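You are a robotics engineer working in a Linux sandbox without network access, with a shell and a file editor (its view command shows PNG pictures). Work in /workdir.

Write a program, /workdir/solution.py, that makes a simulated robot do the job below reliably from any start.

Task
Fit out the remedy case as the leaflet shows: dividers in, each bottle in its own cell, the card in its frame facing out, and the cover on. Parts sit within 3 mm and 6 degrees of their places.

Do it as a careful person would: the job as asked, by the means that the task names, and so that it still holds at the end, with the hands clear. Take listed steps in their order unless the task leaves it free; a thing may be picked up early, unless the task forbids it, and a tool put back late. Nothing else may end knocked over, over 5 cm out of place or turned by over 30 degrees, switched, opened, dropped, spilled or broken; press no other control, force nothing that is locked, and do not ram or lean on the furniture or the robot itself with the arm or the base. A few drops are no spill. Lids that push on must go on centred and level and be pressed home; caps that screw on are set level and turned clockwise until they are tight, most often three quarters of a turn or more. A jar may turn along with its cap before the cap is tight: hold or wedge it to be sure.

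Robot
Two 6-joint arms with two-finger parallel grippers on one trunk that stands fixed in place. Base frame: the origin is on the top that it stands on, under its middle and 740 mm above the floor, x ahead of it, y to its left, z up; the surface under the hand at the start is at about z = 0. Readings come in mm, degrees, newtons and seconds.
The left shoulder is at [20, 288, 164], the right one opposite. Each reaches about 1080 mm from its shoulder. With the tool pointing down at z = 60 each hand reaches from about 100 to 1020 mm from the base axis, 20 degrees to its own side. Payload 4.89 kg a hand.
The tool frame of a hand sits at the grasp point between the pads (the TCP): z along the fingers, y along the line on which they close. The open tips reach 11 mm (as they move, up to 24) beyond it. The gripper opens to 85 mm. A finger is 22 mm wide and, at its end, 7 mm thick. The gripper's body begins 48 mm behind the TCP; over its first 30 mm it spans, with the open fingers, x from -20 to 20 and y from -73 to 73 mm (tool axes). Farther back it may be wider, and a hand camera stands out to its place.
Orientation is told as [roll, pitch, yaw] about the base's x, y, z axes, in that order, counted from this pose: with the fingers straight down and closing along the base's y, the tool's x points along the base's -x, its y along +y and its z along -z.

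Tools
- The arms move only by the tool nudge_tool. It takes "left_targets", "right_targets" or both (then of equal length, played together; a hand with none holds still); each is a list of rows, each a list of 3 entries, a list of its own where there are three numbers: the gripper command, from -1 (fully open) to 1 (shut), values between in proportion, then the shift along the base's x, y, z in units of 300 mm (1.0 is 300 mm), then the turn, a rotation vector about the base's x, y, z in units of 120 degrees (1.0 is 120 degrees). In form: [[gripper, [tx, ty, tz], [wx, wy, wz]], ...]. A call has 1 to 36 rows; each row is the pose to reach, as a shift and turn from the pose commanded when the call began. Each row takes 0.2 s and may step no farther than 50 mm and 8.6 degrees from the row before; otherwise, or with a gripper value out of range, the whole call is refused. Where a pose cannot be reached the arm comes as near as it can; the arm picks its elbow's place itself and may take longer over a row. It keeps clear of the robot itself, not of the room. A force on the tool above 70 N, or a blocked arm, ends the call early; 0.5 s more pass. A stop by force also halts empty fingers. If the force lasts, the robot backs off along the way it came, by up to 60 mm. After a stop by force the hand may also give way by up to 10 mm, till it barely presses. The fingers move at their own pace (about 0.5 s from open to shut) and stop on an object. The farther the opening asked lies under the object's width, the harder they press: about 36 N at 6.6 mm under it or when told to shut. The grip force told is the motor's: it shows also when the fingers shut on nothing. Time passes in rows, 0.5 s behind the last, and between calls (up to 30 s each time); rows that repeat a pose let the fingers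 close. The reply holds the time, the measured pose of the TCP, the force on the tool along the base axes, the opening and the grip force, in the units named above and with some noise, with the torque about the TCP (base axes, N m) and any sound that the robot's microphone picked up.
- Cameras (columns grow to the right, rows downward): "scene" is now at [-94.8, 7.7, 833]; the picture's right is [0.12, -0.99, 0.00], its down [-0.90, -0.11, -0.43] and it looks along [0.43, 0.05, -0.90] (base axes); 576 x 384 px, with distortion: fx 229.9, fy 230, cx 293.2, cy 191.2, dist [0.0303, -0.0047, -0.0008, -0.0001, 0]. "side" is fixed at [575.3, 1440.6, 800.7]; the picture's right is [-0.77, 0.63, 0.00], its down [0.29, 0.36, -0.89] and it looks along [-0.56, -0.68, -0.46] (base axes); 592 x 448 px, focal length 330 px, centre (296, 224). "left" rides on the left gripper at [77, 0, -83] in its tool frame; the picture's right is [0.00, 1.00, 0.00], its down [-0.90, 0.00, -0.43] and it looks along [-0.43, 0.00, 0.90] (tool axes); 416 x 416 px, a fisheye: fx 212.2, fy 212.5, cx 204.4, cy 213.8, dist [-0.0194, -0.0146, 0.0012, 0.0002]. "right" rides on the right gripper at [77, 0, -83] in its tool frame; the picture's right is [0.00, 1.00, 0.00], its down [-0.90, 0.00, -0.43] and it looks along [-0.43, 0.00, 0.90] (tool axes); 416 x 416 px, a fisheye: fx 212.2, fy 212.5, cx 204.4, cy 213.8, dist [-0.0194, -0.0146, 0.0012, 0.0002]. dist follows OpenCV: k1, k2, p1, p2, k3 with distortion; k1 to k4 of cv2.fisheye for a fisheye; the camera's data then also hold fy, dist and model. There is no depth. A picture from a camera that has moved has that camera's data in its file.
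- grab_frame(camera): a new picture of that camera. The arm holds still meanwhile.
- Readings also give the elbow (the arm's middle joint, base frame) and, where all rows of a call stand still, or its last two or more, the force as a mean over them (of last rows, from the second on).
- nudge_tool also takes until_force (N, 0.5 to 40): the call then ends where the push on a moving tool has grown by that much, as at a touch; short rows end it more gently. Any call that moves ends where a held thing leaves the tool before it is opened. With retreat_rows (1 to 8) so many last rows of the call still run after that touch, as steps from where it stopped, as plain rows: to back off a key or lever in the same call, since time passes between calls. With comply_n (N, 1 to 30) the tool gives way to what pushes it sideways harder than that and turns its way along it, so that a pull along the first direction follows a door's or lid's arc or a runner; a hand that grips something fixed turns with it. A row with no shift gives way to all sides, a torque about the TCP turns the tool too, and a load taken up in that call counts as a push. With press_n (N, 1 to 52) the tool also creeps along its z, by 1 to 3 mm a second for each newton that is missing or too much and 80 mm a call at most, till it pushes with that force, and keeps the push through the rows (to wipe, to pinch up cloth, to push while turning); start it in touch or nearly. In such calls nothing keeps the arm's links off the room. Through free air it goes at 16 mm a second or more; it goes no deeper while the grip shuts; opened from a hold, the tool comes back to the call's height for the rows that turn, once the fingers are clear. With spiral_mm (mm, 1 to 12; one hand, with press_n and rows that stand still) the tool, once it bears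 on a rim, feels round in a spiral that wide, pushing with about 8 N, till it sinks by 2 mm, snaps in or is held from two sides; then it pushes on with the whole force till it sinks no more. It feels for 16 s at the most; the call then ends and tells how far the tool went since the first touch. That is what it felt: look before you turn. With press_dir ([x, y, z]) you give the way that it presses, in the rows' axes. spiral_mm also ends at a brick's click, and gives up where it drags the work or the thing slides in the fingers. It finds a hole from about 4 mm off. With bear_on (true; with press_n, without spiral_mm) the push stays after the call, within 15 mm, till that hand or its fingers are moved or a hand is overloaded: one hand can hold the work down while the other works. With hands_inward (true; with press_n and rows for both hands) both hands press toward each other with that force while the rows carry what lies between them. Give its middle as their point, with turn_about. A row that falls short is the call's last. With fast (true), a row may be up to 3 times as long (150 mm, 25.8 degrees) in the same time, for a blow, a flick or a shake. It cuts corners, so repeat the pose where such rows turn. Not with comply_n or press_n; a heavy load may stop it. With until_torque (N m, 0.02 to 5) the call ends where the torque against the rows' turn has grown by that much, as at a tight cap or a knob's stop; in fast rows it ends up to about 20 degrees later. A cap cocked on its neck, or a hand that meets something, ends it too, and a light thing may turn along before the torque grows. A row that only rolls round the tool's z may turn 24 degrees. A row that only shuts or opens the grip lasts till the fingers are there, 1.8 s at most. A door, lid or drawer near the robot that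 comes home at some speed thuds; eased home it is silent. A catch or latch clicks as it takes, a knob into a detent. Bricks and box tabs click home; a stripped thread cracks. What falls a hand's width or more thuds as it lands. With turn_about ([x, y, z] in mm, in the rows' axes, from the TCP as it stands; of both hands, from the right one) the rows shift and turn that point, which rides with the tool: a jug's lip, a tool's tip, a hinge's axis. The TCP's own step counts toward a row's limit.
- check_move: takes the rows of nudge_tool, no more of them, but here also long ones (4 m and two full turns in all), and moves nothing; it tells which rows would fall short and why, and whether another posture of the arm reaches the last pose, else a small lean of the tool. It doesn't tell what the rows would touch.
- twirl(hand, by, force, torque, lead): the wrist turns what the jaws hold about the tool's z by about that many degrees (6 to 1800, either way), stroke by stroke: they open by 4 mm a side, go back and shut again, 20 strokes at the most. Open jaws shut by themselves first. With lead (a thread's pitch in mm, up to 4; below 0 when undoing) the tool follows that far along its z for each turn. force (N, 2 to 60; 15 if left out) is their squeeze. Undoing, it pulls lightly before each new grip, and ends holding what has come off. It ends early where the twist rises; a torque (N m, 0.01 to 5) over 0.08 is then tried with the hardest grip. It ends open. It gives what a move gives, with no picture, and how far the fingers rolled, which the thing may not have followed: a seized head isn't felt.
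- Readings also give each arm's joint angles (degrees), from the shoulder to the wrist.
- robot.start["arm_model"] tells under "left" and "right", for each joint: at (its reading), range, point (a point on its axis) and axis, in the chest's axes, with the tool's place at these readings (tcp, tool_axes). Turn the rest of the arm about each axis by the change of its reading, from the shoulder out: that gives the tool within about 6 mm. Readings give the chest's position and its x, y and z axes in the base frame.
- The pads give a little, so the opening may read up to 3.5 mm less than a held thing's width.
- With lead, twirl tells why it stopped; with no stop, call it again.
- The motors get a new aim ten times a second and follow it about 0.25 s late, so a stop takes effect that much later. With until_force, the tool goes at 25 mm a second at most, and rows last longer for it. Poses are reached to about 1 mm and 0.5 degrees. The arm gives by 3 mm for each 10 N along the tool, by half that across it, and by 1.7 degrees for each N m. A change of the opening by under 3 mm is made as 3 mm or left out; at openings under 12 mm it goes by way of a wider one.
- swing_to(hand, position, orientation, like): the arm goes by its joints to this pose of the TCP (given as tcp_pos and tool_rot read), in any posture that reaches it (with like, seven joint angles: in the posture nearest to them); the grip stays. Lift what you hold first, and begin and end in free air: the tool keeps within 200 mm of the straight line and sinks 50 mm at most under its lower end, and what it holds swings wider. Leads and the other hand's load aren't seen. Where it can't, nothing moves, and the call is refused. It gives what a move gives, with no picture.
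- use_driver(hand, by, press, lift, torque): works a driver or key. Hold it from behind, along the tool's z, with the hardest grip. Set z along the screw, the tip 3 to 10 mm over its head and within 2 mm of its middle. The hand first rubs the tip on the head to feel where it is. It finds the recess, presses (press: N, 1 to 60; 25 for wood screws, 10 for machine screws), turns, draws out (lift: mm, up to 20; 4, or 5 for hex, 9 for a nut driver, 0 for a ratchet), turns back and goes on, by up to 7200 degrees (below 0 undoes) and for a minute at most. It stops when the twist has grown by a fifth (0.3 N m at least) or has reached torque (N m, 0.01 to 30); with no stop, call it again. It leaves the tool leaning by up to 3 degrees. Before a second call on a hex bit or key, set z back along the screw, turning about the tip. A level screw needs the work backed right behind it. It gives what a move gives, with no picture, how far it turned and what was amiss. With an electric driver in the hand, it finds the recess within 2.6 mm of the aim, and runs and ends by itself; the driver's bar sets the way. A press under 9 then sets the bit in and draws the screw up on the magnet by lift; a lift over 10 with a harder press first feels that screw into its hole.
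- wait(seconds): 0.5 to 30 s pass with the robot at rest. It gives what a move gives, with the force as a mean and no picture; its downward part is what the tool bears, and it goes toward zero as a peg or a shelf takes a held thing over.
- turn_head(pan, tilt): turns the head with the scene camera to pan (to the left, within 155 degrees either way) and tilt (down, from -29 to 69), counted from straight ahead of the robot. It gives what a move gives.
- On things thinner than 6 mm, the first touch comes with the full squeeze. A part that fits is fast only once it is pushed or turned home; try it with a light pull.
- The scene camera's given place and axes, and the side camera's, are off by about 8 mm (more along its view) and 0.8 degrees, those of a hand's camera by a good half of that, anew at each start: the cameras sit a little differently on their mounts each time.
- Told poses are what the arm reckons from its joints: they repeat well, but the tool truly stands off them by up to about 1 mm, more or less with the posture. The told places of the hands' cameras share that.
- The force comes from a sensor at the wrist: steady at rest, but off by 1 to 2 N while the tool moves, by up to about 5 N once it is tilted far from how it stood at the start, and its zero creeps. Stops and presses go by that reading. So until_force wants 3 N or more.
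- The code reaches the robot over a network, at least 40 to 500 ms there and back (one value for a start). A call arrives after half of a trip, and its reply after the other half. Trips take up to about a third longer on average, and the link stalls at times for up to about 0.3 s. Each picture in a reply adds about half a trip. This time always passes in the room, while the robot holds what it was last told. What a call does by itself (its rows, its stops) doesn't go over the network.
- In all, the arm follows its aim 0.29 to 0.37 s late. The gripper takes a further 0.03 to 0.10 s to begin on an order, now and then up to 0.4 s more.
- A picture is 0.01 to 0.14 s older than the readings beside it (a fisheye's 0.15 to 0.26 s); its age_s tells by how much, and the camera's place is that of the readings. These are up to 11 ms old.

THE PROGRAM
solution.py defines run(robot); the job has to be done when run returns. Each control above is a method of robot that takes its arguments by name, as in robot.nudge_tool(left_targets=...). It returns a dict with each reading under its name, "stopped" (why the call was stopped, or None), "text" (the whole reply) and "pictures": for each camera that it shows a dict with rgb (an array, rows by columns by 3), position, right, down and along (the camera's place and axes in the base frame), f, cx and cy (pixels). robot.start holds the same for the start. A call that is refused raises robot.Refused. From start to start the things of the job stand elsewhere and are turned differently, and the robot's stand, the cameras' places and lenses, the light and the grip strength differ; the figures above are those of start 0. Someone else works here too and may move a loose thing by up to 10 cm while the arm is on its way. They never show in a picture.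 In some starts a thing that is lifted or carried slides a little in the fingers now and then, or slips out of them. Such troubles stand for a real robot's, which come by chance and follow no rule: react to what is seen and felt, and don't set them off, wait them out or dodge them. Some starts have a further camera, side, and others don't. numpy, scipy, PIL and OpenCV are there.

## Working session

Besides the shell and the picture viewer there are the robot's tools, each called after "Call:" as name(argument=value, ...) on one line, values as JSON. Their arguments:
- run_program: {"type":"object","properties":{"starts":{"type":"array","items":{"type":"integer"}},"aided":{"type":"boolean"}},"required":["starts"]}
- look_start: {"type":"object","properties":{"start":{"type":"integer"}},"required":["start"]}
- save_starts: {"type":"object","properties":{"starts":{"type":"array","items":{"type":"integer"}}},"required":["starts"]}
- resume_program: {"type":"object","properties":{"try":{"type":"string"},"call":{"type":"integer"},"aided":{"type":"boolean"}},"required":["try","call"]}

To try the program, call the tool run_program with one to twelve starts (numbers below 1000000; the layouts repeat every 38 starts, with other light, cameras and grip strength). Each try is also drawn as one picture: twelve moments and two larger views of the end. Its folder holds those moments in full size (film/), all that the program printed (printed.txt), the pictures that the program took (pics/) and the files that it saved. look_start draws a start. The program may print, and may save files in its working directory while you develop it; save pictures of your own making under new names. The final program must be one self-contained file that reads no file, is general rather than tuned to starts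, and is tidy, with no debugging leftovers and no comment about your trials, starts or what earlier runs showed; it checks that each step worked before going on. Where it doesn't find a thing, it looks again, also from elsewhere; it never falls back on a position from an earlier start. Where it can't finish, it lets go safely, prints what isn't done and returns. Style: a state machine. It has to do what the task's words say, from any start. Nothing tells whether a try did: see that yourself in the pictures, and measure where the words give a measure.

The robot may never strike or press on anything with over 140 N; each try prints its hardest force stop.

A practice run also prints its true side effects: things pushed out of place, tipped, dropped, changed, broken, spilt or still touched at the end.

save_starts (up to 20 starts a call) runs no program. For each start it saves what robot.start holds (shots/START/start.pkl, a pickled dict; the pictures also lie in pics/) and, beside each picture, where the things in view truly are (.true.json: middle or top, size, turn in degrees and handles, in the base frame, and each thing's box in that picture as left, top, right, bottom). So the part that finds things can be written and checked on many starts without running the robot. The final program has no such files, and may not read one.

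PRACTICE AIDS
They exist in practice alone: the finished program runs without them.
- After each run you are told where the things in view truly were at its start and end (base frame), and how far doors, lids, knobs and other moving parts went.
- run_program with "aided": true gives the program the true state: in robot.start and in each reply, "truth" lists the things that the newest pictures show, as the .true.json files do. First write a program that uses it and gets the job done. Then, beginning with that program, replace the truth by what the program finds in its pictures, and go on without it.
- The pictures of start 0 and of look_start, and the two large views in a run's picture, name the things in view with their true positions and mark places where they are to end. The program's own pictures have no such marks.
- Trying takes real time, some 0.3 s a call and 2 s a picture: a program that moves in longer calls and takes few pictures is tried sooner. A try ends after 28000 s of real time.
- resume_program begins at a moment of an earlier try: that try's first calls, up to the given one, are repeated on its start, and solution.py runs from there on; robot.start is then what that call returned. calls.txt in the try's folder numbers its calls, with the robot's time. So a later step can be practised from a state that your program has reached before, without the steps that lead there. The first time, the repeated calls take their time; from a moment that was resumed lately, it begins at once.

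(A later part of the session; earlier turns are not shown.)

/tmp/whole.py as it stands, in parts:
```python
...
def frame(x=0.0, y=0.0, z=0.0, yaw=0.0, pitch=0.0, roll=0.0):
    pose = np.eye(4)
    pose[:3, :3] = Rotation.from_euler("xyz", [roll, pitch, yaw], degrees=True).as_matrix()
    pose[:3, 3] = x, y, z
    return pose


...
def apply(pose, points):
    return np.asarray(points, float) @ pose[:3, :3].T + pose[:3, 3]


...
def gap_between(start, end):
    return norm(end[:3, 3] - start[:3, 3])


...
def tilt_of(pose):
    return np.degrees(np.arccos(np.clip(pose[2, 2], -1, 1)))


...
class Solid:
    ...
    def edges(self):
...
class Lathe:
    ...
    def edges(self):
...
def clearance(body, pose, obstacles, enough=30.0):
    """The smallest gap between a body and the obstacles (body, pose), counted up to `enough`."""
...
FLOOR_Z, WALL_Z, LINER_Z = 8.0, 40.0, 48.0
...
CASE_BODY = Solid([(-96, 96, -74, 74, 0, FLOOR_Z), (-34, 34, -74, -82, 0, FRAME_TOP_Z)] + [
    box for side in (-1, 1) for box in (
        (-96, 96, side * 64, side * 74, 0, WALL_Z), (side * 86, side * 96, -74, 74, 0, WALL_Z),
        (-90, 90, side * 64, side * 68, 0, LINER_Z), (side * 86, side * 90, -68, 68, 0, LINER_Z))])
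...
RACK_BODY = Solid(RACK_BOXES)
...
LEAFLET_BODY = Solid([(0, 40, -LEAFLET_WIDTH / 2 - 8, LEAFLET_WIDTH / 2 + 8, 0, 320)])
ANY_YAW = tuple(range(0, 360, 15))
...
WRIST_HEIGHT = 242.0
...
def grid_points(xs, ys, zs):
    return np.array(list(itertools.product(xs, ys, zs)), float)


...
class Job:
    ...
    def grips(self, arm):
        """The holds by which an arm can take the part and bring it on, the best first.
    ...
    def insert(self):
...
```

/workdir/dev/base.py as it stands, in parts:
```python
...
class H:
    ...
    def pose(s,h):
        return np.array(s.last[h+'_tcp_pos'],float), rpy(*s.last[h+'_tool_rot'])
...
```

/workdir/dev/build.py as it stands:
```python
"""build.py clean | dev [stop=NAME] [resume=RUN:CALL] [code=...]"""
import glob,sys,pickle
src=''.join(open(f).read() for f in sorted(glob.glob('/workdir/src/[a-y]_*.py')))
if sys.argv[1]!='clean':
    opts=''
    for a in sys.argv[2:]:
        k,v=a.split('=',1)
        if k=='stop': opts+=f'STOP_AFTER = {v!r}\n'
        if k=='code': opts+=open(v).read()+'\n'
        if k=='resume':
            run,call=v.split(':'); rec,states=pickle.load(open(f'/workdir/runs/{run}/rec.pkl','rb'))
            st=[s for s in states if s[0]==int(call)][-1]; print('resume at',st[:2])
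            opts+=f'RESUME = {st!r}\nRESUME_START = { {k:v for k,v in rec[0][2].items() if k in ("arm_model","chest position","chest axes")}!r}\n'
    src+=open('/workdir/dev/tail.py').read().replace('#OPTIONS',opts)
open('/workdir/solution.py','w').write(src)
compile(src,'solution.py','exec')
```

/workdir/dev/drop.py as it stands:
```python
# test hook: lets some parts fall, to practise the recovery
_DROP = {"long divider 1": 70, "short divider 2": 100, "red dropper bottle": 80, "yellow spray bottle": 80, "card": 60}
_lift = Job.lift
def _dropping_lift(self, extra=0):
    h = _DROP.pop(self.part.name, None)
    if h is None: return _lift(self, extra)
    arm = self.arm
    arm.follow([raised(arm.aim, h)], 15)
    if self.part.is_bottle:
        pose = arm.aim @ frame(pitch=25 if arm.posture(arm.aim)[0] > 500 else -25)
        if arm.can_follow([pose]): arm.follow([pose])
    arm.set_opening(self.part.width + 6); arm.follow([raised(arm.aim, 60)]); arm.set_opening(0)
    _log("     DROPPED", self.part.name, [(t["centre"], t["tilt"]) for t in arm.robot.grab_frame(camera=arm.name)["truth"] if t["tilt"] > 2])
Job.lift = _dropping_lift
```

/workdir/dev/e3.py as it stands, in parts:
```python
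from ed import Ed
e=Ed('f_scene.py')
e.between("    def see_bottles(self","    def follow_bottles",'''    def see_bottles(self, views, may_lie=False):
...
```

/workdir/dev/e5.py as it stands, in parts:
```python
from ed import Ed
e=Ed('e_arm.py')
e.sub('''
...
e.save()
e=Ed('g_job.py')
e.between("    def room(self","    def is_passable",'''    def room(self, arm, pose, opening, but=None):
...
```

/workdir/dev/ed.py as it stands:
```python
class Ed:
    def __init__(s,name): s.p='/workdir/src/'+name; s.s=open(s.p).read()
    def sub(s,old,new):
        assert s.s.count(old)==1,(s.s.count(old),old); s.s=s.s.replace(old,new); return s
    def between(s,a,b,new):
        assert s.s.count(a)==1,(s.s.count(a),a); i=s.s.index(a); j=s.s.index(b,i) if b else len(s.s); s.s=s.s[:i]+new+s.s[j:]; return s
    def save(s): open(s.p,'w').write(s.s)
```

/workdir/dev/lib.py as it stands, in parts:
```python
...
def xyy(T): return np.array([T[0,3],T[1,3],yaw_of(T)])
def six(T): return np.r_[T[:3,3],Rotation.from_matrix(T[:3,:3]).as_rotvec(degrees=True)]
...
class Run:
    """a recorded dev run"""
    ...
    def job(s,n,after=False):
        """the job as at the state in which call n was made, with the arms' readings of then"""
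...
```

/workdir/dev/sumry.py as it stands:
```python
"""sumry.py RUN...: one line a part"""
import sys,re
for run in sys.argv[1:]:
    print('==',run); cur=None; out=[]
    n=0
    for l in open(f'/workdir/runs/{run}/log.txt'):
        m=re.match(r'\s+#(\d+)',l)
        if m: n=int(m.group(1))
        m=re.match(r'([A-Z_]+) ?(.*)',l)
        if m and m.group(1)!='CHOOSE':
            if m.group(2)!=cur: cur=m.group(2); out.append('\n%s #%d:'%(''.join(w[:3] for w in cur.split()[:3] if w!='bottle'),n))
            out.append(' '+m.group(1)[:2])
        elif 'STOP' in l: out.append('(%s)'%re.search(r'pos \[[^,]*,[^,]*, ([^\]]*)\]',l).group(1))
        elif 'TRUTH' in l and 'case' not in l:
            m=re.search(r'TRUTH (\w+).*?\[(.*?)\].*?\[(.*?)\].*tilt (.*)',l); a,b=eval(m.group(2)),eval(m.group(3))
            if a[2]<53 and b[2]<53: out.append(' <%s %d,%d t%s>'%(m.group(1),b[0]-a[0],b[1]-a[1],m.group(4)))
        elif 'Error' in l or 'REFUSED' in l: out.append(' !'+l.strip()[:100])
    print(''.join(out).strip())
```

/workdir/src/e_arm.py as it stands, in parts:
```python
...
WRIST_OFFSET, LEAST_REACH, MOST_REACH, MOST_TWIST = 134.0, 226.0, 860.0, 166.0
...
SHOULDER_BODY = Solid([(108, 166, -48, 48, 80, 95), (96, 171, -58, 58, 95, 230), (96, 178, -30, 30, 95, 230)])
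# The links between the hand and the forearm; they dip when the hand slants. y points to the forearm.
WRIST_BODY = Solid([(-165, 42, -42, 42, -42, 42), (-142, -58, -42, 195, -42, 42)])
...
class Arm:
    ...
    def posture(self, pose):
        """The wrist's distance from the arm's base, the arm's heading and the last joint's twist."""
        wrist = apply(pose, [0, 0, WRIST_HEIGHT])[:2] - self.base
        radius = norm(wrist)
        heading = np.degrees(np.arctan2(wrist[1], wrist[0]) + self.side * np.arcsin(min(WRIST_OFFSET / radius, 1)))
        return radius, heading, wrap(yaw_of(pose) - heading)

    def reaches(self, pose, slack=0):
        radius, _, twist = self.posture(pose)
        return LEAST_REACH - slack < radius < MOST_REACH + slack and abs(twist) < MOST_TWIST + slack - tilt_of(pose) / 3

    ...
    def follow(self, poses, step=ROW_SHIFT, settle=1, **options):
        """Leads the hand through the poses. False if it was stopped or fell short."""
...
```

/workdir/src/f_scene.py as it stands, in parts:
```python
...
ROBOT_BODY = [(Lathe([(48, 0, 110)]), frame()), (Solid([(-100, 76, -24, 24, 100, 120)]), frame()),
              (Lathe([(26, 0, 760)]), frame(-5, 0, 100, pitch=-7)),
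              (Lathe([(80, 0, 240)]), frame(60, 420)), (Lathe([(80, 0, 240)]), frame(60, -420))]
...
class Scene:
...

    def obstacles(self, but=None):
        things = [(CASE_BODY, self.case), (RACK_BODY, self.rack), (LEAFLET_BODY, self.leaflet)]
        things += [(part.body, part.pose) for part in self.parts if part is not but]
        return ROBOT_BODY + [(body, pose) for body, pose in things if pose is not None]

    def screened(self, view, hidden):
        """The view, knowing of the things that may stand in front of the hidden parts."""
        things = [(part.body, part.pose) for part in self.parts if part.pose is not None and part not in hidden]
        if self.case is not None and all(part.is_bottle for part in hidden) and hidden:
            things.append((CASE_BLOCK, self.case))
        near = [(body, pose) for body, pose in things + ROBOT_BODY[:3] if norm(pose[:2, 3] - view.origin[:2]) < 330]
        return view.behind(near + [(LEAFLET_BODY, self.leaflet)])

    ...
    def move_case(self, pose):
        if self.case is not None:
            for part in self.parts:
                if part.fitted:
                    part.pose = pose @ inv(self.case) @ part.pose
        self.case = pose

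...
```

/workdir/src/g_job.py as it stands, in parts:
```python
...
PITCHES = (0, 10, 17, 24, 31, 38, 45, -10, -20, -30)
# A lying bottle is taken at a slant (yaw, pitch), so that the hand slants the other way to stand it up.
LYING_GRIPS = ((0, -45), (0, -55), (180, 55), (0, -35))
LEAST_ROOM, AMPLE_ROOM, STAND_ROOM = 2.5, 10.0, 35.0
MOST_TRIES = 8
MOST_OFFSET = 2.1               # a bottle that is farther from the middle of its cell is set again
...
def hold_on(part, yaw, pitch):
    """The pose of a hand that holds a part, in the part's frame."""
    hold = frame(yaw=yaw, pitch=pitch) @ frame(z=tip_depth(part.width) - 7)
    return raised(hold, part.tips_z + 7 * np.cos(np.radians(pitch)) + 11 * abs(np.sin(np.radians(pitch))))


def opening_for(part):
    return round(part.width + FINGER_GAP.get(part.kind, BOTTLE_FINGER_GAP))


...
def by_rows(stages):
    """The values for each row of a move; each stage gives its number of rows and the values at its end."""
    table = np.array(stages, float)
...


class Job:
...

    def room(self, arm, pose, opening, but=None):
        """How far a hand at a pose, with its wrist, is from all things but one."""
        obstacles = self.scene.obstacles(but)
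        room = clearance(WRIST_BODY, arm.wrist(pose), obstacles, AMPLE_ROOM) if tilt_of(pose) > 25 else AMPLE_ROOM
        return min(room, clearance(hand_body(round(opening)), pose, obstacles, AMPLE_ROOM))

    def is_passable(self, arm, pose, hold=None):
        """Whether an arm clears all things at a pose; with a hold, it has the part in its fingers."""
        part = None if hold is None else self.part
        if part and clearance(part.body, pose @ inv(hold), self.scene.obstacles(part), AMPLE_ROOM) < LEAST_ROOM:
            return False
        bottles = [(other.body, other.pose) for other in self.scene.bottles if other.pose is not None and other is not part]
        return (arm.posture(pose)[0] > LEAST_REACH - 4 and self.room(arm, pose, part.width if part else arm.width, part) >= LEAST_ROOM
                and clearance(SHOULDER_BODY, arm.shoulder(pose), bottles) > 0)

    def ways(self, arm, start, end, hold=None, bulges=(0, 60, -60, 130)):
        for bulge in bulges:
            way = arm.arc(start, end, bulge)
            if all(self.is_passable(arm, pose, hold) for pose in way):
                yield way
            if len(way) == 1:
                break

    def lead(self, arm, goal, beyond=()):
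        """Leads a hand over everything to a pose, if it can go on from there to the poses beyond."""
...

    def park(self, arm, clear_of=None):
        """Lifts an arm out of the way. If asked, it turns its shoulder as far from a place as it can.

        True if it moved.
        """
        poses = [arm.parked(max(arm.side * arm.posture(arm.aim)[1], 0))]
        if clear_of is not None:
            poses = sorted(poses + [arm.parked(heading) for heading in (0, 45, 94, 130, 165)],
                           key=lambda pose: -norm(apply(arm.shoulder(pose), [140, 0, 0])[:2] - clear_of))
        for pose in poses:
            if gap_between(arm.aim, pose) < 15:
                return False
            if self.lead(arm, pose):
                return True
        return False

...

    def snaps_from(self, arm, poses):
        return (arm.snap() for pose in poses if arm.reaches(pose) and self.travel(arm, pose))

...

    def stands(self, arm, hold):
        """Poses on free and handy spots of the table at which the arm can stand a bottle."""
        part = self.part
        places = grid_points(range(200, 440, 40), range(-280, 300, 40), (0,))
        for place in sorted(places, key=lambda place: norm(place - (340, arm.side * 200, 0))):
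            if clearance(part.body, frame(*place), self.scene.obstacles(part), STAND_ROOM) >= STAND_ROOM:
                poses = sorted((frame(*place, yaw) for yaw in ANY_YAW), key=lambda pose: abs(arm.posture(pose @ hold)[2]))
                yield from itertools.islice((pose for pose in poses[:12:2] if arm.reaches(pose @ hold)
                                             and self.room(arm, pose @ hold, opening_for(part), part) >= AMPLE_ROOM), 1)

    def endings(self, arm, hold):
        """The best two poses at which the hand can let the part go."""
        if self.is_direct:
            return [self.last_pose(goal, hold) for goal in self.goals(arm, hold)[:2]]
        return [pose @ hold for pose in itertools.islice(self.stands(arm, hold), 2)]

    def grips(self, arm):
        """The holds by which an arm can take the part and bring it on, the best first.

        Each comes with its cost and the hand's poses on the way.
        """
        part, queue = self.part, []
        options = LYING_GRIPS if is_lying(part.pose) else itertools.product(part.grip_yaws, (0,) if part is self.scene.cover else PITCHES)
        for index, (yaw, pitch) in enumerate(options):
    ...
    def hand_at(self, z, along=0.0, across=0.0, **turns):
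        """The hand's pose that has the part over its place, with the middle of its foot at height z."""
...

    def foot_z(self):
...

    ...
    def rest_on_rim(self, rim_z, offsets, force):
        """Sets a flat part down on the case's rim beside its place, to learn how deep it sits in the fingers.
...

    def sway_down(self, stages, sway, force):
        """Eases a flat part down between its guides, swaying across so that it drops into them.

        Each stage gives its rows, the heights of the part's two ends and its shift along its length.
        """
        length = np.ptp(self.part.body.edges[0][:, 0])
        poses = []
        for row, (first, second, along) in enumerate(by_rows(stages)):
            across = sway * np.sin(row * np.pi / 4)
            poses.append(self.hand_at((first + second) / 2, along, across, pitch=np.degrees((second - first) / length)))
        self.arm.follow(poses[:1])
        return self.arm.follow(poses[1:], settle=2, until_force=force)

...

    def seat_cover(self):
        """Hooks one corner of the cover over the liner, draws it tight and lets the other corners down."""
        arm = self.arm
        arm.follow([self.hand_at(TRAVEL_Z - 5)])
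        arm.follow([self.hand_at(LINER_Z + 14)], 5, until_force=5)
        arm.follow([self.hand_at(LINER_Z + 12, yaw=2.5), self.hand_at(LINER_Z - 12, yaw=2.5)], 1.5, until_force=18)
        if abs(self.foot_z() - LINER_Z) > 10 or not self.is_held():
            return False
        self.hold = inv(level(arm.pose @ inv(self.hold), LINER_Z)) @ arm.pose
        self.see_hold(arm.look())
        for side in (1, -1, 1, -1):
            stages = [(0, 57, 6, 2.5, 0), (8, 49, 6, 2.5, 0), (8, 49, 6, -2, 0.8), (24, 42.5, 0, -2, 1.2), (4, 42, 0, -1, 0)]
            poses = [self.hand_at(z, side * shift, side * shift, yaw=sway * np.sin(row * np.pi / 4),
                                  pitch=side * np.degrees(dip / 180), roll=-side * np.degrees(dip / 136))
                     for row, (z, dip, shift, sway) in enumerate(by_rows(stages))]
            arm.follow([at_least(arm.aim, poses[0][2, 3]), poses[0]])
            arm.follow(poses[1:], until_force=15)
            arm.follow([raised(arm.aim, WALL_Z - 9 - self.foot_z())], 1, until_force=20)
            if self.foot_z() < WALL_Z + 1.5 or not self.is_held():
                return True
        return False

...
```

```bash
cd /workdir; cat > dev/t38.py <<'E'
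import sys; sys.path.insert(0,'/workdir/dev')
from lib import *
seen={}
for d in sorted(glob.glob('/workdir/runs/0[12]*_start*'),reverse=True):
    s=int(d.split('start')[1])
    if s in seen or not os.path.exists(d+'/rec.pkl'): continue
    try:
        r=Run(os.path.basename(d))
        if r.states[0][1]!='survey': continue
        st=[x for x in r.states if x[1]=='choose'][0]; job=r.job(st[0]+1)
    except Exception as e: continue
    sc=job.scene
    if sc.cover.pose is None or sc.rack is None: continue
    seen[s]=(os.path.basename(d),st[0]+1)
    pts=apply(sc.cover.pose,sc.cover.body.edges[0])
    print(s,'case',xyy(sc.case).round(),'cover',xyy(sc.cover.pose).round(),'rack',xyy(sc.rack).round(),'cover-base',[round(norm(pts[:,:2]-a.base,axis=1).min()) for a in job.arms],[round(norm(sc.cover.pose[:2,3]-a.base)) for a in job.arms],'case-base',[round(norm(sc.case[:2,3]-a.base)) for a in job.arms])
print([a.base for a in job.arms])
pickle.dump(seen,open('/workdir/dev/surveys.pkl','wb'))
E
python3 dev/t38.py | sort -n
```

```text
0 case [261.  46. -86.] cover [444.  44.  85.] rack [263. 278. -90.] cover-base [420, 481] [537, 602] case-base [425, 507]
[array([ 59.93, 420.22]), array([  60.27, -419.78])]
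1 case [265. 202. -90.] cover [440. 176.  92.] rack [ 341.  424. -104.] cover-base [338, 586] [452, 707] case-base [300, 654]
2 case [313. 159. -87.] cover [491. 155.  93.] rack [283. 367. -76.] cover-base [392, 597] [505, 718] case-base [364, 632]
3 case [ 191.  192. -179.] cover [454. 180. 175.] rack [320. 412. -93.] cover-base [343, 610] [461, 718] case-base [263, 626]
4 case [320.  46. -92.] cover [496.  46.  92.] rack [309. 295. -56.] cover-base [456, 518] [575, 638] case-base [456, 533]
5 case [227.  67.  76.] cover [499.  52.  90.] rack [ 443.  273. -110.] cover-base [455, 524] [573, 644] case-base [390, 515]
6 case [313. 141. -93.] cover [489. 142.  91.] rack [ 363.  362. -103.] cover-base [397, 586] [511, 707] case-base [376, 616]
7 case [229.  94. -89.] cover [445.  99.  93.] rack [351. 343. -76.] cover-base [382, 525] [501, 646] case-base [367, 541]
8 case [319.  63. -89.] cover [493.  24.  89.] rack [262. 291. -61.] cover-base [468, 500] [586, 620] case-base [441, 548]
9 case [ 296.   12. -106.] cover [489.  51.  86.] rack [306. 283. -78.] cover-base [451, 515] [566, 637] case-base [471, 492]
10 case [311. 109. -86.] cover [487.  46.  92.] rack [439. 337. -78.] cover-base [448, 512] [567, 632] case-base [399, 586]
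11 case [305.  95. -91.] cover [493.  89.  92.] rack [427. 333. -58.] cover-base [427, 548] [545, 668] case-base [407, 570]
12 case [294. 111. -94.] cover [485. 151.  93.] rack [360. 365. -94.] cover-base [389, 591] [503, 712] case-base [388, 580]
13 case [280.  51. -87.] cover [452.  47.  91.] rack [356. 287. -70.] cover-base [421, 489] [541, 610] case-base [430, 519]
14 case [222. 183. -16.] cover [470. 144. 102.] rack [291. 407. -68.] cover-base [374, 578] [494, 697] case-base [287, 624]
15 case [264.  -4. -94.] cover [450.   4.  91.] rack [209. 206. -88.] cover-base [450, 456] [571, 576] case-base [471, 463]
17 case [284. 129. -87.] cover [485. 150.  86.] rack [305. 409. -66.] cover-base [395, 590] [503, 711] case-base [368, 593]
18 case [323. -16. -88.] cover [489. -22.  90.] rack [323. 220. -66.] cover-base [496, 466] [616, 585] case-base [509, 482]
19 case [280.  97. -89.] cover [483.  92.  84.] rack [310. 357. -71.] cover-base [424, 543] [535, 664] case-base [391, 562]
21 case [295.  24. -93.] cover [465.  37.  90.] rack [ 294.  298. -107.] cover-base [438, 490] [557, 610] case-base [460, 503]
22 case [177.  63. -95.] cover [476.  83.  90.] rack [ 333.  329. -107.] cover-base [418, 531] [536, 652] case-base [376, 497]
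25 case [310.  40. -91.] cover [474.  39.  91.] rack [283. 317. -60.] cover-base [444, 498] [563, 618] case-base [455, 524]
26 case [278.  64. -95.] cover [494.  34.  91.] rack [ 383.  252. -104.] cover-base [462, 508] [581, 628] case-base [418, 531]
27 case [227.  41. -94.] cover [433.  41.  88.] rack [300. 294. -94.] cover-base [413, 472] [532, 593] case-base [415, 490]
28 case [322.  52. -87.] cover [494.  40.  90.] rack [320. 303. -60.] cover-base [458, 512] [577, 633] case-base [451, 540]
29 case [278.  14. -90.] cover [443.  39.  90.] rack [219. 255. -97.] cover-base [421, 477] [541, 598] case-base [461, 486]
30 case [ 277.  162. -177.] cover [473. 146.  94.] rack [ 340.  390. -121.] cover-base [380, 580] [496, 701] case-base [337, 621]
31 case [203.  78.  85.] cover [398.  29.  88.] rack [262. 351. -69.] cover-base [396, 441] [516, 562] case-base [370, 519]
32 case [306.  60. -92.] cover [495.  53.  86.] rack [268. 306. -93.] cover-base [454, 521] [570, 643] case-base [436, 540]
33 case [297.   1. -92.] cover [485.  -1.  85.] rack [223. 247. -72.] cover-base [481, 476] [598, 597] case-base [481, 484]
34 case [267.  29.  84.] cover [477.  40. 103.] rack [258. 304. -68.] cover-base [444, 506] [565, 621] case-base [443, 494]
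35 case [216.  28. -22.] cover [480.  39. 101.] rack [383. 285. -50.] cover-base [446, 507] [567, 622] case-base [422, 474]
36 case [222. -64. -94.] cover [395. -60.  90.] rack [140. 179. -93.] cover-base [464, 371] [585, 491] case-base [510, 391]
37 case [304.  -4. -94.] cover [491. -44.  86.] rack [326. 213. -63.] cover-base [514, 452] [633, 572] case-base [489, 482]
```

```bash
cd /workdir; cp -r src /tmp/src_bak1; cat > /tmp/e.py <<'E'
import sys; sys.path.insert(0,'/workdir/dev')
from ed import Ed
e=Ed('g_job.py')
e.between('# A lying bottle is taken at a slant','LEAST_ROOM, AMPLE','''# A lying bottle is taken at a slant (yaw, pitch), so that the hand slants the other way to stand it up.
# Where there is no room for that, it is taken from above and laid down elsewhere first.
LYING_GRIPS = ((0, -45), (0, -55), (180, 55), (0, -35), (0, -90), (180, 90), (0, -70))
''')
e.sub('MOST_TRIES = 8','SHOULDER_ROOM = 230.0           # how far the hand at work stays from the middle of the idle shoulder\nMOST_TRIES = 12')
e.between('    def is_passable(','    def ways(','''    def is_passable(self, arm, pose, hold=None):
        """Whether an arm clears all things at a pose; with a hold, it has the part in its fingers."""
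        part = None if hold is None else self.part
        shoulder = arm.shoulder(pose)
        if part:
            shoulders = [shoulder] + [self.other(arm).shoulder(self.other(arm).aim)] * self.holding
            obstacles = self.scene.obstacles(part) + [(SHOULDER_BODY, each) for each in shoulders]
            if clearance(part.body, pose @ inv(hold), obstacles, AMPLE_ROOM) < LEAST_ROOM:
                return False
        return (arm.posture(pose)[0] > LEAST_REACH - 4
                and self.room(arm, pose, part.width if part else arm.width, part) >= LEAST_ROOM
                and clearance(SHOULDER_BODY, shoulder, self.scene.placed_parts(part), AMPLE_ROOM) > 0)

''')
e.sub('''    def room(self, arm, pose, opening, but=None):''','''    def other(self, arm):
        return self.arms[arm is self.arms[0]]

    def room(self, arm, pose, opening, but=None):''')
e.between('    def park(','    def snaps_from(','''    def park(self, arm, places=(), enough=np.inf):
        """Lifts an arm out of the way, with its shoulder turned far enough from the places. True if it moved."""
        def distance(pose):
            middle = apply(arm.shoulder(pose), SHOULDER_MIDDLE)
            return min([enough] + [norm((middle - place)[:2]) for place in places])

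        headings = [max(arm.side * arm.posture(arm.aim)[1], 0)] + [0, 45, 94, 130, 165] * self.is_mapped
        for pose in sorted(map(arm.parked, headings), key=distance, reverse=True):
            if gap_between(arm.aim, pose) < 15:
                return False
            if self.lead(arm, pose):
                return True
        return False

    def travel(self, arm, goal, beyond=()):
        """Leads a hand to a pose with the other arm out of its way."""
        places = [apply(pose, [0, 0, z]) for pose in (goal, *beyond) for z in (0, WRIST_HEIGHT)]
        if self.holding:
            self.part.pose = arm.aim @ inv(self.hold)
        self.park(self.other(arm), places, SHOULDER_ROOM)
        self.arm, arm.meets_other_arm = arm, False
        return self.lead(arm, goal, beyond) or (
            arm.meets_other_arm and self.park(self.other(arm), places) and self.lead(arm, goal, beyond))

''')
e.between('    def stands(','    def endings(','''    def stands(self, arm, hold):
        """Poses on free and handy spots of the table at which the arm can stand a bottle, or else lay it."""
        part, obstacles = self.part, self.scene.obstacles(self.part)
        rest, holds = frame(), [hold]
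        if tilt_of(hold) > 60:
            rest = frame(z=part.body.radii[0], pitch=90) @ frame(z=-45)
            holds.append(hold_on(part, *LYING_GRIPS[0]))

        def is_clear(pose):
            return clearance(part.body, pose, obstacles, STAND_ROOM) >= STAND_ROOM

        def is_handy(hand):
            return arm.reaches(hand) and self.room(arm, hand, opening_for(part), part) >= AMPLE_ROOM

        places = grid_points(range(200, 440, 40), range(-280, 300, 40), (0,))
        for place in sorted(places, key=lambda place: norm(place - (340, arm.side * 200, 0))):
            if is_clear(frame(*place)):
                poses = sorted((frame(*place, yaw) @ rest for yaw in ANY_YAW),
                               key=lambda pose: abs(arm.posture(pose @ hold)[2]))
                yield from itertools.islice((pose for pose in poses[:12:2]
                                             if is_clear(pose) and all(is_handy(pose @ each) for each in holds)), 1)

''')
e.between('    def sway_down(','    def seat_cover(','''    def sway_down(self, stages, side, sway, force):
        """Eases a flat part down between its guides, swaying across so that it drops into them.

        Each stage gives its rows, the heights of the part's two ends and its shift toward the first end,
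        which lies on the given side.
        """
        length = np.ptp(self.part.body.edges[0][:, 0])
        poses = [self.hand_at((first + second) / 2, side * along, sway * np.sin(row * np.pi / 4),
                              pitch=side * np.degrees((second - first) / length))
                 for row, (first, second, along) in enumerate(by_rows(stages))]
        self.arm.follow(poses[:1])
        return self.arm.follow(poses[1:], settle=2, until_force=force)

    def seat_divider(self):
        """Dips one end below the wall's top and pushes it against the wall, so that the other end clears."""
        rims = apply(inv(self.goal), [(87.8, 65.8, 0), (-87.8, -65.8, 0)])[:, 1]
        if not self.rest_on_rim(LINER_Z, rims, 14):
            return False
        free, side = self.arm.force[2], 1 if self.part.tries % 2 else -1
        stages = [(0, 50, 55, -1.5), (12, 46, 51, -1.5), (12, 42, 45.5, -1.5), (12, 36.5, 43, -1.5),
                  (4, 36, 43, 1.8), (16, 35, 35, 2.6)]
        if not self.sway_down(stages, side, 1.5, 8) or self.arm.force[2] - free > 2.5:
            return False
        self.scene.move_case(self.scene.case @ self.goal @ frame(side * 2.1) @ inv(self.goal))
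        for _ in range(3):
            z = self.foot_z()
            self.sway_down([(0, z + 1, z + 1, 0), (24, FLOOR_Z - 6, FLOOR_Z - 6, 0)], side, 0.6, 14)
            if self.foot_z() < FLOOR_Z + 2:
                return True
        return False

''')
e.save()
e=Ed('e_arm.py')
e.sub('''# The links between the hand''','''SHOULDER_MIDDLE = (140, 0, 164)
# The links between the hand''').save()
e=Ed('f_scene.py')
e.between('    def obstacles(','    def screened(','''    def placed_parts(self, but=None):
        return [(part.body, part.pose) for part in self.parts if part is not but and part.pose is not None]

    def obstacles(self, but=None):
        things = [(CASE_BODY, self.case), (RACK_BODY, self.rack), (LEAFLET_BODY, self.leaflet)]
        return ROBOT_BODY + [(body, pose) for body, pose in things if pose is not None] + self.placed_parts(but)

''').save()
E
python3 /tmp/e.py; python3 dev/log.py 023_start2 455 500 | cut -c1-200 | head -60; cat dev/log.py
```

```text
#455 948s r rows 6 uf6} pos [137.9,-136.5,78.5] rot [0.1,-0.1,45.2] F [-0.2,-0.1,0.1] T [-0.02,-0.01,0] w 41.9
#456 950s r rows 3  pos [137.9,-136.6,78.8] rot [0.1,-0.1,45.2] F [0,-0.5,1.1] T [-0.01,0.04,-0.01] w 26.8
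#457 pic
held skullcap pill  [0.4,-1.1,-43.8] tilt 0
fit see_hold q 0.52 n 99 at [138.6,-135.4,0,0.1,-0.1,45.2] moved [1.2,0.2,0,-0,0,-0]
CARRY blue pill bottle
#458 953s r rows 10  pos [138,-136.9,208.8] rot [0.1,0,45.2] F [0.2,-0.2,-1] T [0.03,0.05,-0.01] w 26.8
#460 958s r rows 13  pos [271.3,219.8,208.9] rot [-0.1,-0.2,3.1] F [0.3,-0.4,-0.4] T [0.04,0.04,-0.01] w 26.8
TRUTH skullcap pill bottle [139,-137,165] yaw -17 -> [272,219,165] yaw -65 tilt 0
#461 pic
held skullcap pill  [0.5,-0.8,-43.9] tilt 0
fit see_case q 0.79 n 539 at [320.3,156.9,0,0,0,-86.9] moved [-0,0.8,0,0,0,0.1]
INSERT blue pill bottle
#462 960s r rows 2  pos [271.3,219.7,209] rot [-0.1,-0.2,3.1] F [0.4,-0.2,-0.5] T [0.01,0.05,0] w 26.8
#463 967s r rows 35 uf3.5} pos [271.4,220.2,87.1] rot [0.3,0,3.1] F [0.5,-0.1,0.5] T [0.03,0.04,0] w 26.8 STOP stopped in row 33 (right hand): the force on the tool changed by as much as was asked; th
RELEASE blue pill bottle
#464 969s r rows 3  pos [271.4,220.2,87.1] rot [0.3,0.1,3.1] F [0.4,-0.1,0] T [0.02,0.05,0] w 38.3
#465 971s r rows 5  pos [271.3,220.2,159.9] rot [0.3,0.1,3.1] F [0.3,0.1,-0.4] T [-0.04,0.04,0] w 38.3
CHECK blue pill bottle
#466 pic
fit see_case q 0.71 n 644 at [320.2,157.2,0,0,0,-86.9] moved [-0.3,-0.1,0,0,0,-0.1]
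fit offset_in_case q 0.72 n 57 at [272.3,220.8,8,0,0,-86.9] moved [-0.1,0.6,0,0,0,0]
CHOOSE
APPROACH green pill bottle
#468 977s r rows 13  pos [164.4,203.7,159.6] rot [-0.3,-0.1,74.9] F [0.2,0.1,-0.1] T [-0.02,0.03,-0.01] w 38.3
#469 978s r rows 3  pos [164.5,203.7,159.6] rot [-0.3,-0.1,74.8] F [0.2,0,0] T [-0.01,0.03,0] w 42.5
#470 pic
fit see_bottle q 0.92 n 79 at [164.7,203.6,0,0,0,0] moved [0,0.1,0,0,0,0]
GRASP green pill bottle
#471 981s r rows 4  pos [165,203.9,101.6] rot [-0.3,-0.1,74.8] F [0,0.1,0.2] T [-0.03,0.01,0] w 42.5
#472 983s r rows 6 uf6} pos [165,203.3,78.3] rot [-0.3,-0.1,74.8] F [0.2,-0.2,0.4] T [0,0.03,0] w 42.5
#473 985s r rows 3  pos [165.1,203.3,78.7] rot [0.1,0.3,74.8] F [0.9,-0.3,1.7] T [0.02,0.03,-0.01] w 26.8
#474 pic
held fennel pill bo [-0.1,-0.1,-43.7] tilt 0
fit see_hold q 0.81 n 98 at [164.7,203.9,-0,0.1,0.3,74.8] moved [0.9,0.4,0,0,0,-0]
CARRY green pill bottle
#475 988s r rows 7  pos [164.7,203.5,158.1] rot [0.1,0.3,74.9] F [0.1,-0.3,-1.1] T [0.04,0.04,-0.01] w 26.8
#477 990s r rows 5  pos [164.6,203.8,158.3] rot [0.2,25,75.3] F [-0.2,-0.2,-0.6] T [0.01,-0.02,-0.01] w 26.8
#478 992s r rows 3  pos [164.5,203.7,158.3] rot [0.2,25,75.3] F [-0.4,-0.2,-0.3] T [-0.01,-0.04,0] w 32.4
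TRUTH fennel pill bottle [160,186,119] yaw -175 -> [128,141,18] yaw 140 tilt 90
#479 994s r rows 3  pos [164.5,203.6,218.8] rot [0.2,25,75.3] F [-0.2,-0.3,-0.3] T [0,0,-0.03] w 32.4
#480 996s r rows 3  pos [164.6,203.7,218.7] rot [0.2,25,75.3] F [-0.4,-0.2,-0.3] T [-0.02,-0.03,-0.01] w 0
#481 pic
DROPPED green pill bottle [([128,141,18],90)]
RECOVER green pill bottle
#482 999s r rows 3  pos [164.6,203.7,218.6] rot [0.2,25,75.3] F [-0.2,-0.5,-0.2] T [0.02,-0.01,-0.03] w 41.6
#483 1000s r rows 2  pos [164.6,203.6,218.6] rot [0.2,25,75.3] F [-0.2,-0.4,-0.1] T [0.02,-0.01,-0.03] w 41.6
CHOOSE
SEARCH green pill bottle
#485 1006s r rows 21  pos [450,-286.4,599.8] rot [-0.1,0.1,0] F [0.1,0.2,-0.2] T [-0.04,0.02,0] w 41.6
#487 1015s l rows 36  pos [379.4,500.3,394.8] rot [0.1,7.5,39.5] F [0.2,-0.3,-0.2] T [0.04,0.03,0.04] w 38.9
#488 1017s l rows 8  pos [330.2,280.4,330] rot [0,9.9,0] F [-0.1,-1,0.2] T [0.13,0.02,0.02] w 38.9
#489 pic
#491 1021s l rows 7  pos [469.6,280.3,299.4] rot [0,0.1,0] F [-1.2,-1.3,0.3] T [0.16,-0.13,0.01] w 38.9
#492 pic
#494 1024s l rows 9  pos [469.8,60,299.9] rot [0,0.1,0] F [0.4,-1.2,0.6] T [0.18,0.08,0.03] w 38.9
#495 pic
#497 1028s l rows 7  pos [330.3,60.1,329.9] rot [-0.1,10.1,0] F [1.2,-1.7,0] T [0.22,0.19,-0.01] w 38.9
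#498 pic
#500 1032s l rows 13  pos [450.1,286,599.9] rot [-0.1,-0.2,0.1] F [-0.2,-1.5,0.6] T [0.2,-0.01,0.02] w 38.9
"""log.py RUN [from] [to] [regex]: a run's log without repeats"""
import sys,re
lines=open(f'/workdir/runs/{sys.argv[1]}/log.txt').read().split('\n')
a=int(sys.argv[2]) if len(sys.argv)>2 else 0; b=int(sys.argv[3]) if len(sys.argv)>3 else 10**6
pat=sys.argv[4] if len(sys.argv)>4 else '.'
n=0; fails=0
for l in lines:
    m=re.match(r'\s+#(\d+)',l)
    if m: n=int(m.group(1))
    if not a<=n<=b or not re.search(pat,l): continue
    if 'check fails' in l:
        fails+=1
        if fails>2: continue
        l=l[:170]
    elif fails>2: print('  (%d failed checks)'%fails); fails=0
    else: fails=0
    if 'grab_frame' in l and pat=='.': l=l.split()[0]+' pic'
    print(re.sub(r'\.0\b','',l.replace(', ',',').replace("{'until_force': ","uf").strip())[:230])
```

```bash
cd /workdir; cat > dev/t39.py <<'E'
import sys; sys.path.insert(0,'/workdir/dev')
from lib import *
for name in ('023_start2','023_start21'):
    r=Run(name); st=[x for x in r.states if x[1]=='approach' and x[0]>500][0]; print(name,st[:2],[x[:2] for x in r.states if abs(x[0]-st[0])<3])
    job=r.job(st[0]+1); job.part=job.scene.parts[14]; job.is_direct=False
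    print(job.part.name,six(job.part.pose))
    for arm in job.arms:
        t=time.time()
        for cost,hold,poses in job.grips(arm): print(arm.name,round(cost,1),six(hold),six(poses[0]),six(poses[-1]),round(time.time()-t,1))
E
python3 dev/t39.py
```

```text
023_start2 (512, 'approach') [(512, 'choose'), (512, 'approach'), (512, 'search')]
green pill bottle [ 152.32  164.34   17.1   101.82   40.62 -101.82]
left 8.3 [-16.44   0.    66.     0.   -90.     0.  ] [ 104.44  118.91   33.54    0.      0.   -136.5 ] [258.19 -10.5   33.54   0.     0.   -30.  ] 0.4
left 9.7 [ -16.44    0.     66.   -127.28    0.    127.28] [104.44 118.91  33.54   0.    -0.    43.5 ] [299.72 -45.44  33.54   0.     0.    15.  ] 1.3
left 13.5 [-15.45   0.    73.35   0.   -70.     0.  ] [  99.11  113.85   32.55   23.77    9.48 -134.79] [264.55 -14.18  32.55   5.24  19.54 -29.69] 1.7
right 5.5 [ -16.44    0.     66.   -127.28    0.    127.28] [104.44 118.91  33.54   0.    -0.    43.5 ] [ 299.72 -194.56   33.54    0.     -0.    -15.  ] 0.2
right 6.5 [-16.44   0.    66.     0.   -90.     0.  ] [ 104.44  118.91   33.54    0.      0.   -136.5 ] [ 340.28 -194.56   33.54    0.      0.     15.  ] 0.5
right 11.9 [-15.45   0.    73.35   0.   -70.     0.  ] [  99.11  113.85   32.55   23.77    9.48 -134.79] [ 347.39 -192.66   32.55   -2.62   19.89   14.85] 0.8
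023_start21 (512, 'approach') [(512, 'choose'), (512, 'approach'), (512, 'search')]
green pill bottle [ 217.31  161.25   17.1   102.8    39.46 -102.8 ]
left 10.3 [-15.45   0.    73.35   0.   -70.     0.  ] [ 162.8   112.16   32.55   24.03    9.22 -136.26] [268.35 200.    32.55   0.    20.     0.  ] 0.5
left 11.1 [-16.44   0.    66.     0.   -90.     0.  ] [ 168.27  117.08   33.54    0.      0.   -138.  ] [ 330.5  -178.19   33.54    0.      0.    -60.  ] 0.9
left 12.0 [ -16.44    0.     66.   -127.28    0.    127.28] [168.27 117.08  33.54   0.    -0.    42.  ] [ 339.72 -165.44   33.54    0.      0.     15.  ] 1.6
right 7.9 [ -16.44    0.     66.   -127.28    0.    127.28] [168.27 117.08  33.54   0.    -0.    42.  ] [ 299.72 -194.56   33.54    0.     -0.    -15.  ] 0.2
right 8.6 [-15.45   0.    73.35   0.   -70.     0.  ] [ 162.8   112.16   32.55   24.03    9.22 -136.26] [ 347.39 -192.66   32.55   -2.62   19.89   14.85] 0.5
right 9.2 [-16.44   0.    66.     0.   -90.     0.  ] [ 168.27  117.08   33.54    0.      0.   -138.  ] [ 340.28 -194.56   33.54    0.      0.     15.  ] 0.8
```

```bash
cd /workdir; cat dev/events.py | head -40; grep -l RECOVER runs/*/log.txt | while read f; do echo $f $(grep -c DROPPED $f) $(grep RECOVER $f | sed 's/RECOVER//' | tr '\n' ';'); done
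```

```text
"""events.py RUNNO: slides, slips and moves"""
import sys; sys.path.insert(0,'/workdir/dev')
from lib import *
for d in sorted(glob.glob(f'/workdir/runs/{sys.argv[1]}_start*'),key=lambda d:int(d.split('start')[1])):
    r=Run(os.path.basename(d)); out=[]; names=[p.name for p in make_parts()]; parts=make_parts(); first={}
    sts=[(n,name,pickle.loads(b)) for n,name,b in r.states]
    for k,(n,name,st) in enumerate(sts):
        if name=='carry' and sts[k-1][1]=='grasp': hold=st['job']['hold']
        if name=='release' and st['part']!=17:
            p=parts[st['part']]; dz=(st['arms'][st['arm']]['pose']@inv(hold))[2,3]-p.home[2,3]
            if abs(dz)>2: out.append('slid %s %.1f #%d'%(names[st['part']],dz,n))
        if k and name=='choose' and sts[k-1][1] in('carry','insert'): out.append('LOST %s #%d'%(names[st['part']],n))
        poses={nm:q['pose'] for nm,q in zip(names,st['parts']) if not q['fitted'] and (name=='grasp' or nm!=names[st['part'] or 0]) and 'bottle' in nm or nm=='cover' and not st['job']['holding'] and not q['fitted'] and name not in('check',)}
        poses.update(case=st['scene']['case'],rack=st['scene']['rack'])
        for nm,T in poses.items():
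            if T is None: continue
            if nm in first and norm(first[nm][:2,3]-T[:2,3])>12: out.append('moved %s %s #%d'%(nm,(T-first[nm])[:2,3].round(0),n))
            first[nm]=T
    print(d.split('start')[1],'; '.join(out))
runs/020_start17/log.txt 0 cover;
runs/020_start32/log.txt 0 blue pill bottle;
runs/021_start3/log.txt 0 blue pill bottle;
runs/021_start34/log.txt 0 short divider 1;
runs/021_start36/log.txt 0 green pill bottle;
runs/022_start3/log.txt 0 blue pill bottle;
runs/023_start14/log.txt 5 red dropper bottle; green dropper bottle; yellow spray bottle; green pill bottle; card;
runs/023_start2/log.txt 4 red dropper bottle; green dropper bottle; yellow spray bottle; green pill bottle;
runs/023_start21/log.txt 4 red dropper bottle; green dropper bottle; yellow spray bottle; green pill bottle;
runs/023_start31/log.txt 5 red dropper bottle; green dropper bottle; yellow spray bottle; green pill bottle; card;
runs/023_start33/log.txt 5 red dropper bottle; green dropper bottle; yellow spray bottle; green pill bottle; card; cover;
runs/023_start34/log.txt 5 red dropper bottle; green dropper bottle; yellow spray bottle; green pill bottle; card;
runs/023_start5/log.txt 5 red dropper bottle; green dropper bottle; yellow spray bottle; green pill bottle; card; cover; cover;
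```

```bash
cd /workdir; for r in 019 020 021; do echo == $r; python3 dev/events.py $r 2>&1 | cut -c1-260; done; python3 dev/sumry.py 021_start34 021_start36 020_start32 021_start3| grep -Ev '^[a-z0-9]+ #[0-9]+: AP GR CA IN(\([0-9.]+\))+ RE CH$|#0: SU$' | cut -c1-260
```

```text
== 019
0 moved green pill bottle [323. -80.] #419; moved green pill bottle [-324.   79.] #487
3 
4 slid short divider 3 3.4 #170
6 
7 
9 
10 
11 
12 moved red pill bottle [ 69. 269.] #281; moved red pill bottle [ -67. -268.] #392
13 
== 020
15 moved green dropper bottle [103. 297.] #498; moved yellow pill bottle [-190.  220.] #521
17 slid long divider 2 3.2 #101; slid green pill bottle 4.0 #348; moved red pill bottle [ 98. -40.] #391; moved cover [ 14. -51.] #484
18 
19 slid short divider 3 5.6 #171
21 
25 
26 slid red spray bottle 2.1 #293
27 
28 moved green dropper bottle [-25. 145.] #387
29 
30 
32 slid short divider 2 3.9 #145; slid short divider 3 2.1 #185
== 021
2 slid long divider 2 7.8 #95
3 slid green dropper bottle 2.7 #263
8 
18 moved green dropper bottle [129.  69.] #390; moved red pill bottle [-161.   86.] #390
19 slid yellow spray bottle 6.1 #332; moved red dropper bottle [-92. 242.] #446; moved red spray bottle [191.  44.] #446; moved red pill bottle [96. 61.] #446
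21 
30 slid short divider 2 3.8 #147; slid blue pill bottle 8.2 #328; moved red pill bottle [-255.  303.] #388
31 
34 
35 
36 slid short divider 1 6.2 #120; slid short divider 3 4.2 #188; slid red pill bottle 2.5 #535; moved red pill bottle [ 12. 250.] #544
37 
== 021_start34
shodiv1 #98: AP GR CA(83.4) RE SE SE SE SE SE SE SE FI
== 021_start36
shodiv3 #148: AP GR CA IN(84.9)(49.1)(49.2)(49.2) CA IN(88.9)(49.0) RE CH
grepil #430: AP GR CA(208.4) RE SE AP GR CA IN(86.7) RE CH
car #538: IN
car #561: IN AP GR CA IN(89.2) RE CH
 #625: FI
== 020_start32
blupil #326: AP GR CA(117.9) RE SE AP GR CA IN(86.7) RE CH
car #441: IN AP GR AP GR CA IN(91.5) RE CH
 #512: FI
== 021_start3
blupil #334: AP GR CA(208.4) RE SE SE AP SE SE SE AP SE SE FI
```

```bash
cd /workdir; python3 dev/log.py 021_start34 104 116 | cut -c1-220; python3 - <<'E'
import sys; sys.path.insert(0,'/workdir/dev')
from lib import *
r=Run('021_start34')
for n in (105,len(r.rec)-1):
    for k in range(n,0,-1):
        tr=r.rec[k][2] and r.rec[k][2].get('truth')
        if tr and sum('divider' in t['name'] for t in tr)>=4:
            print(k,[(t['name'],t['centre'],t['yaw'],t['tilt']) for t in tr if 'divider' in t['name']]); break
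E
```

```text
#104 229s l rows 7 uf6} pos [261.5,298.3,43.4] rot [0,24.1,-67.5] F [-1.6,-0.8,-0.7] T [0.17,-0.22,-0.1] w 20.9
#105 231s l rows 3  pos [261.6,298.2,43.5] rot [0,24.1,-67.5] F [-1.3,-0.6,-0.1] T [0.11,-0.18,-0.07] w 4.1
#106 pic
held short divider [3,-0.2,-22.2] tilt 0
fit see_hold q 0.96 n 70 at [259.2,304.3,6,0,0.1,-67.2] moved [0.5,0.1,0,0,0,0.3]
CARRY short divider 1
#107 234s l rows 3  pos [261.4,298.2,83.4] rot [0,24,-67.5] F [-0.5,-0.2,-1.2] T [0.11,-0.08,-0.05] w 0 STOP stopped in row 3 (left hand): the held thing left the tool; the commanded pose is now the measured one
RECOVER short divider 1
#108 236s l rows 3  pos [261.5,298.2,83.4] rot [0,24.1,-67.5] F [-1,-0.8,-0.8] T [0.17,-0.15,-0.09] w 20.9
#109 237s l rows 3  pos [261.6,297.8,159.8] rot [0.1,24,-67.5] F [-1.4,-0.4,-0.7] T [0.11,-0.2,-0.1] w 20.9
CHOOSE
SEARCH short divider 1
#111 242s l rows 13  pos [329.9,280.1,329.9] rot [-0.2,10.3,-0.2] F [-0.5,0.4,-0.1] T [-0.06,-0.06,-0.01] w 20.9
#112 pic
#114 245s l rows 7  pos [469.7,279.9,300.1] rot [0,0.1,-0.2] F [-0.5,0.2,-0.2] T [-0.04,-0.08,-0.01] w 20.9
#115 pic
105 [('long divider', [288.0, 22.0, 24.0], -96.0, 0), ('long divider', [244.0, 27.0, 24.0], -96.0, 0), ('short divider', [192.0, 277.0, 22.0], -68.0, 0), ('short divider', [225.0, 290.0, 22.0], -68.0, 0), ('short divider', [259.0, 304.0, 22.0], -67.0, 0)]
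305 [('long divider', [288.0, 22.0, 24.0], -96.0, 0), ('long divider', [244.0, 27.0, 24.0], -96.0, 0), ('short divider', [192.0, 277.0, 22.0], -68.0, 0), ('short divider', [225.0, 290.0, 22.0], -68.0, 0), ('short divider', [260.0, 305.0, 22.0], -68.0, 8)]
```

```bash
cd /workdir; sed -e 's/^_DROP = .*/_DROP = {"long divider 1": 40, "long divider 2": 70, "short divider 1": 55, "short divider 2": 85, "short divider 3": 110}/' dev/drop.py > dev/drop3.py; python3 dev/build.py dev "stop=short divider 3" code=dev/drop3.py
```

```text
(no output)
```

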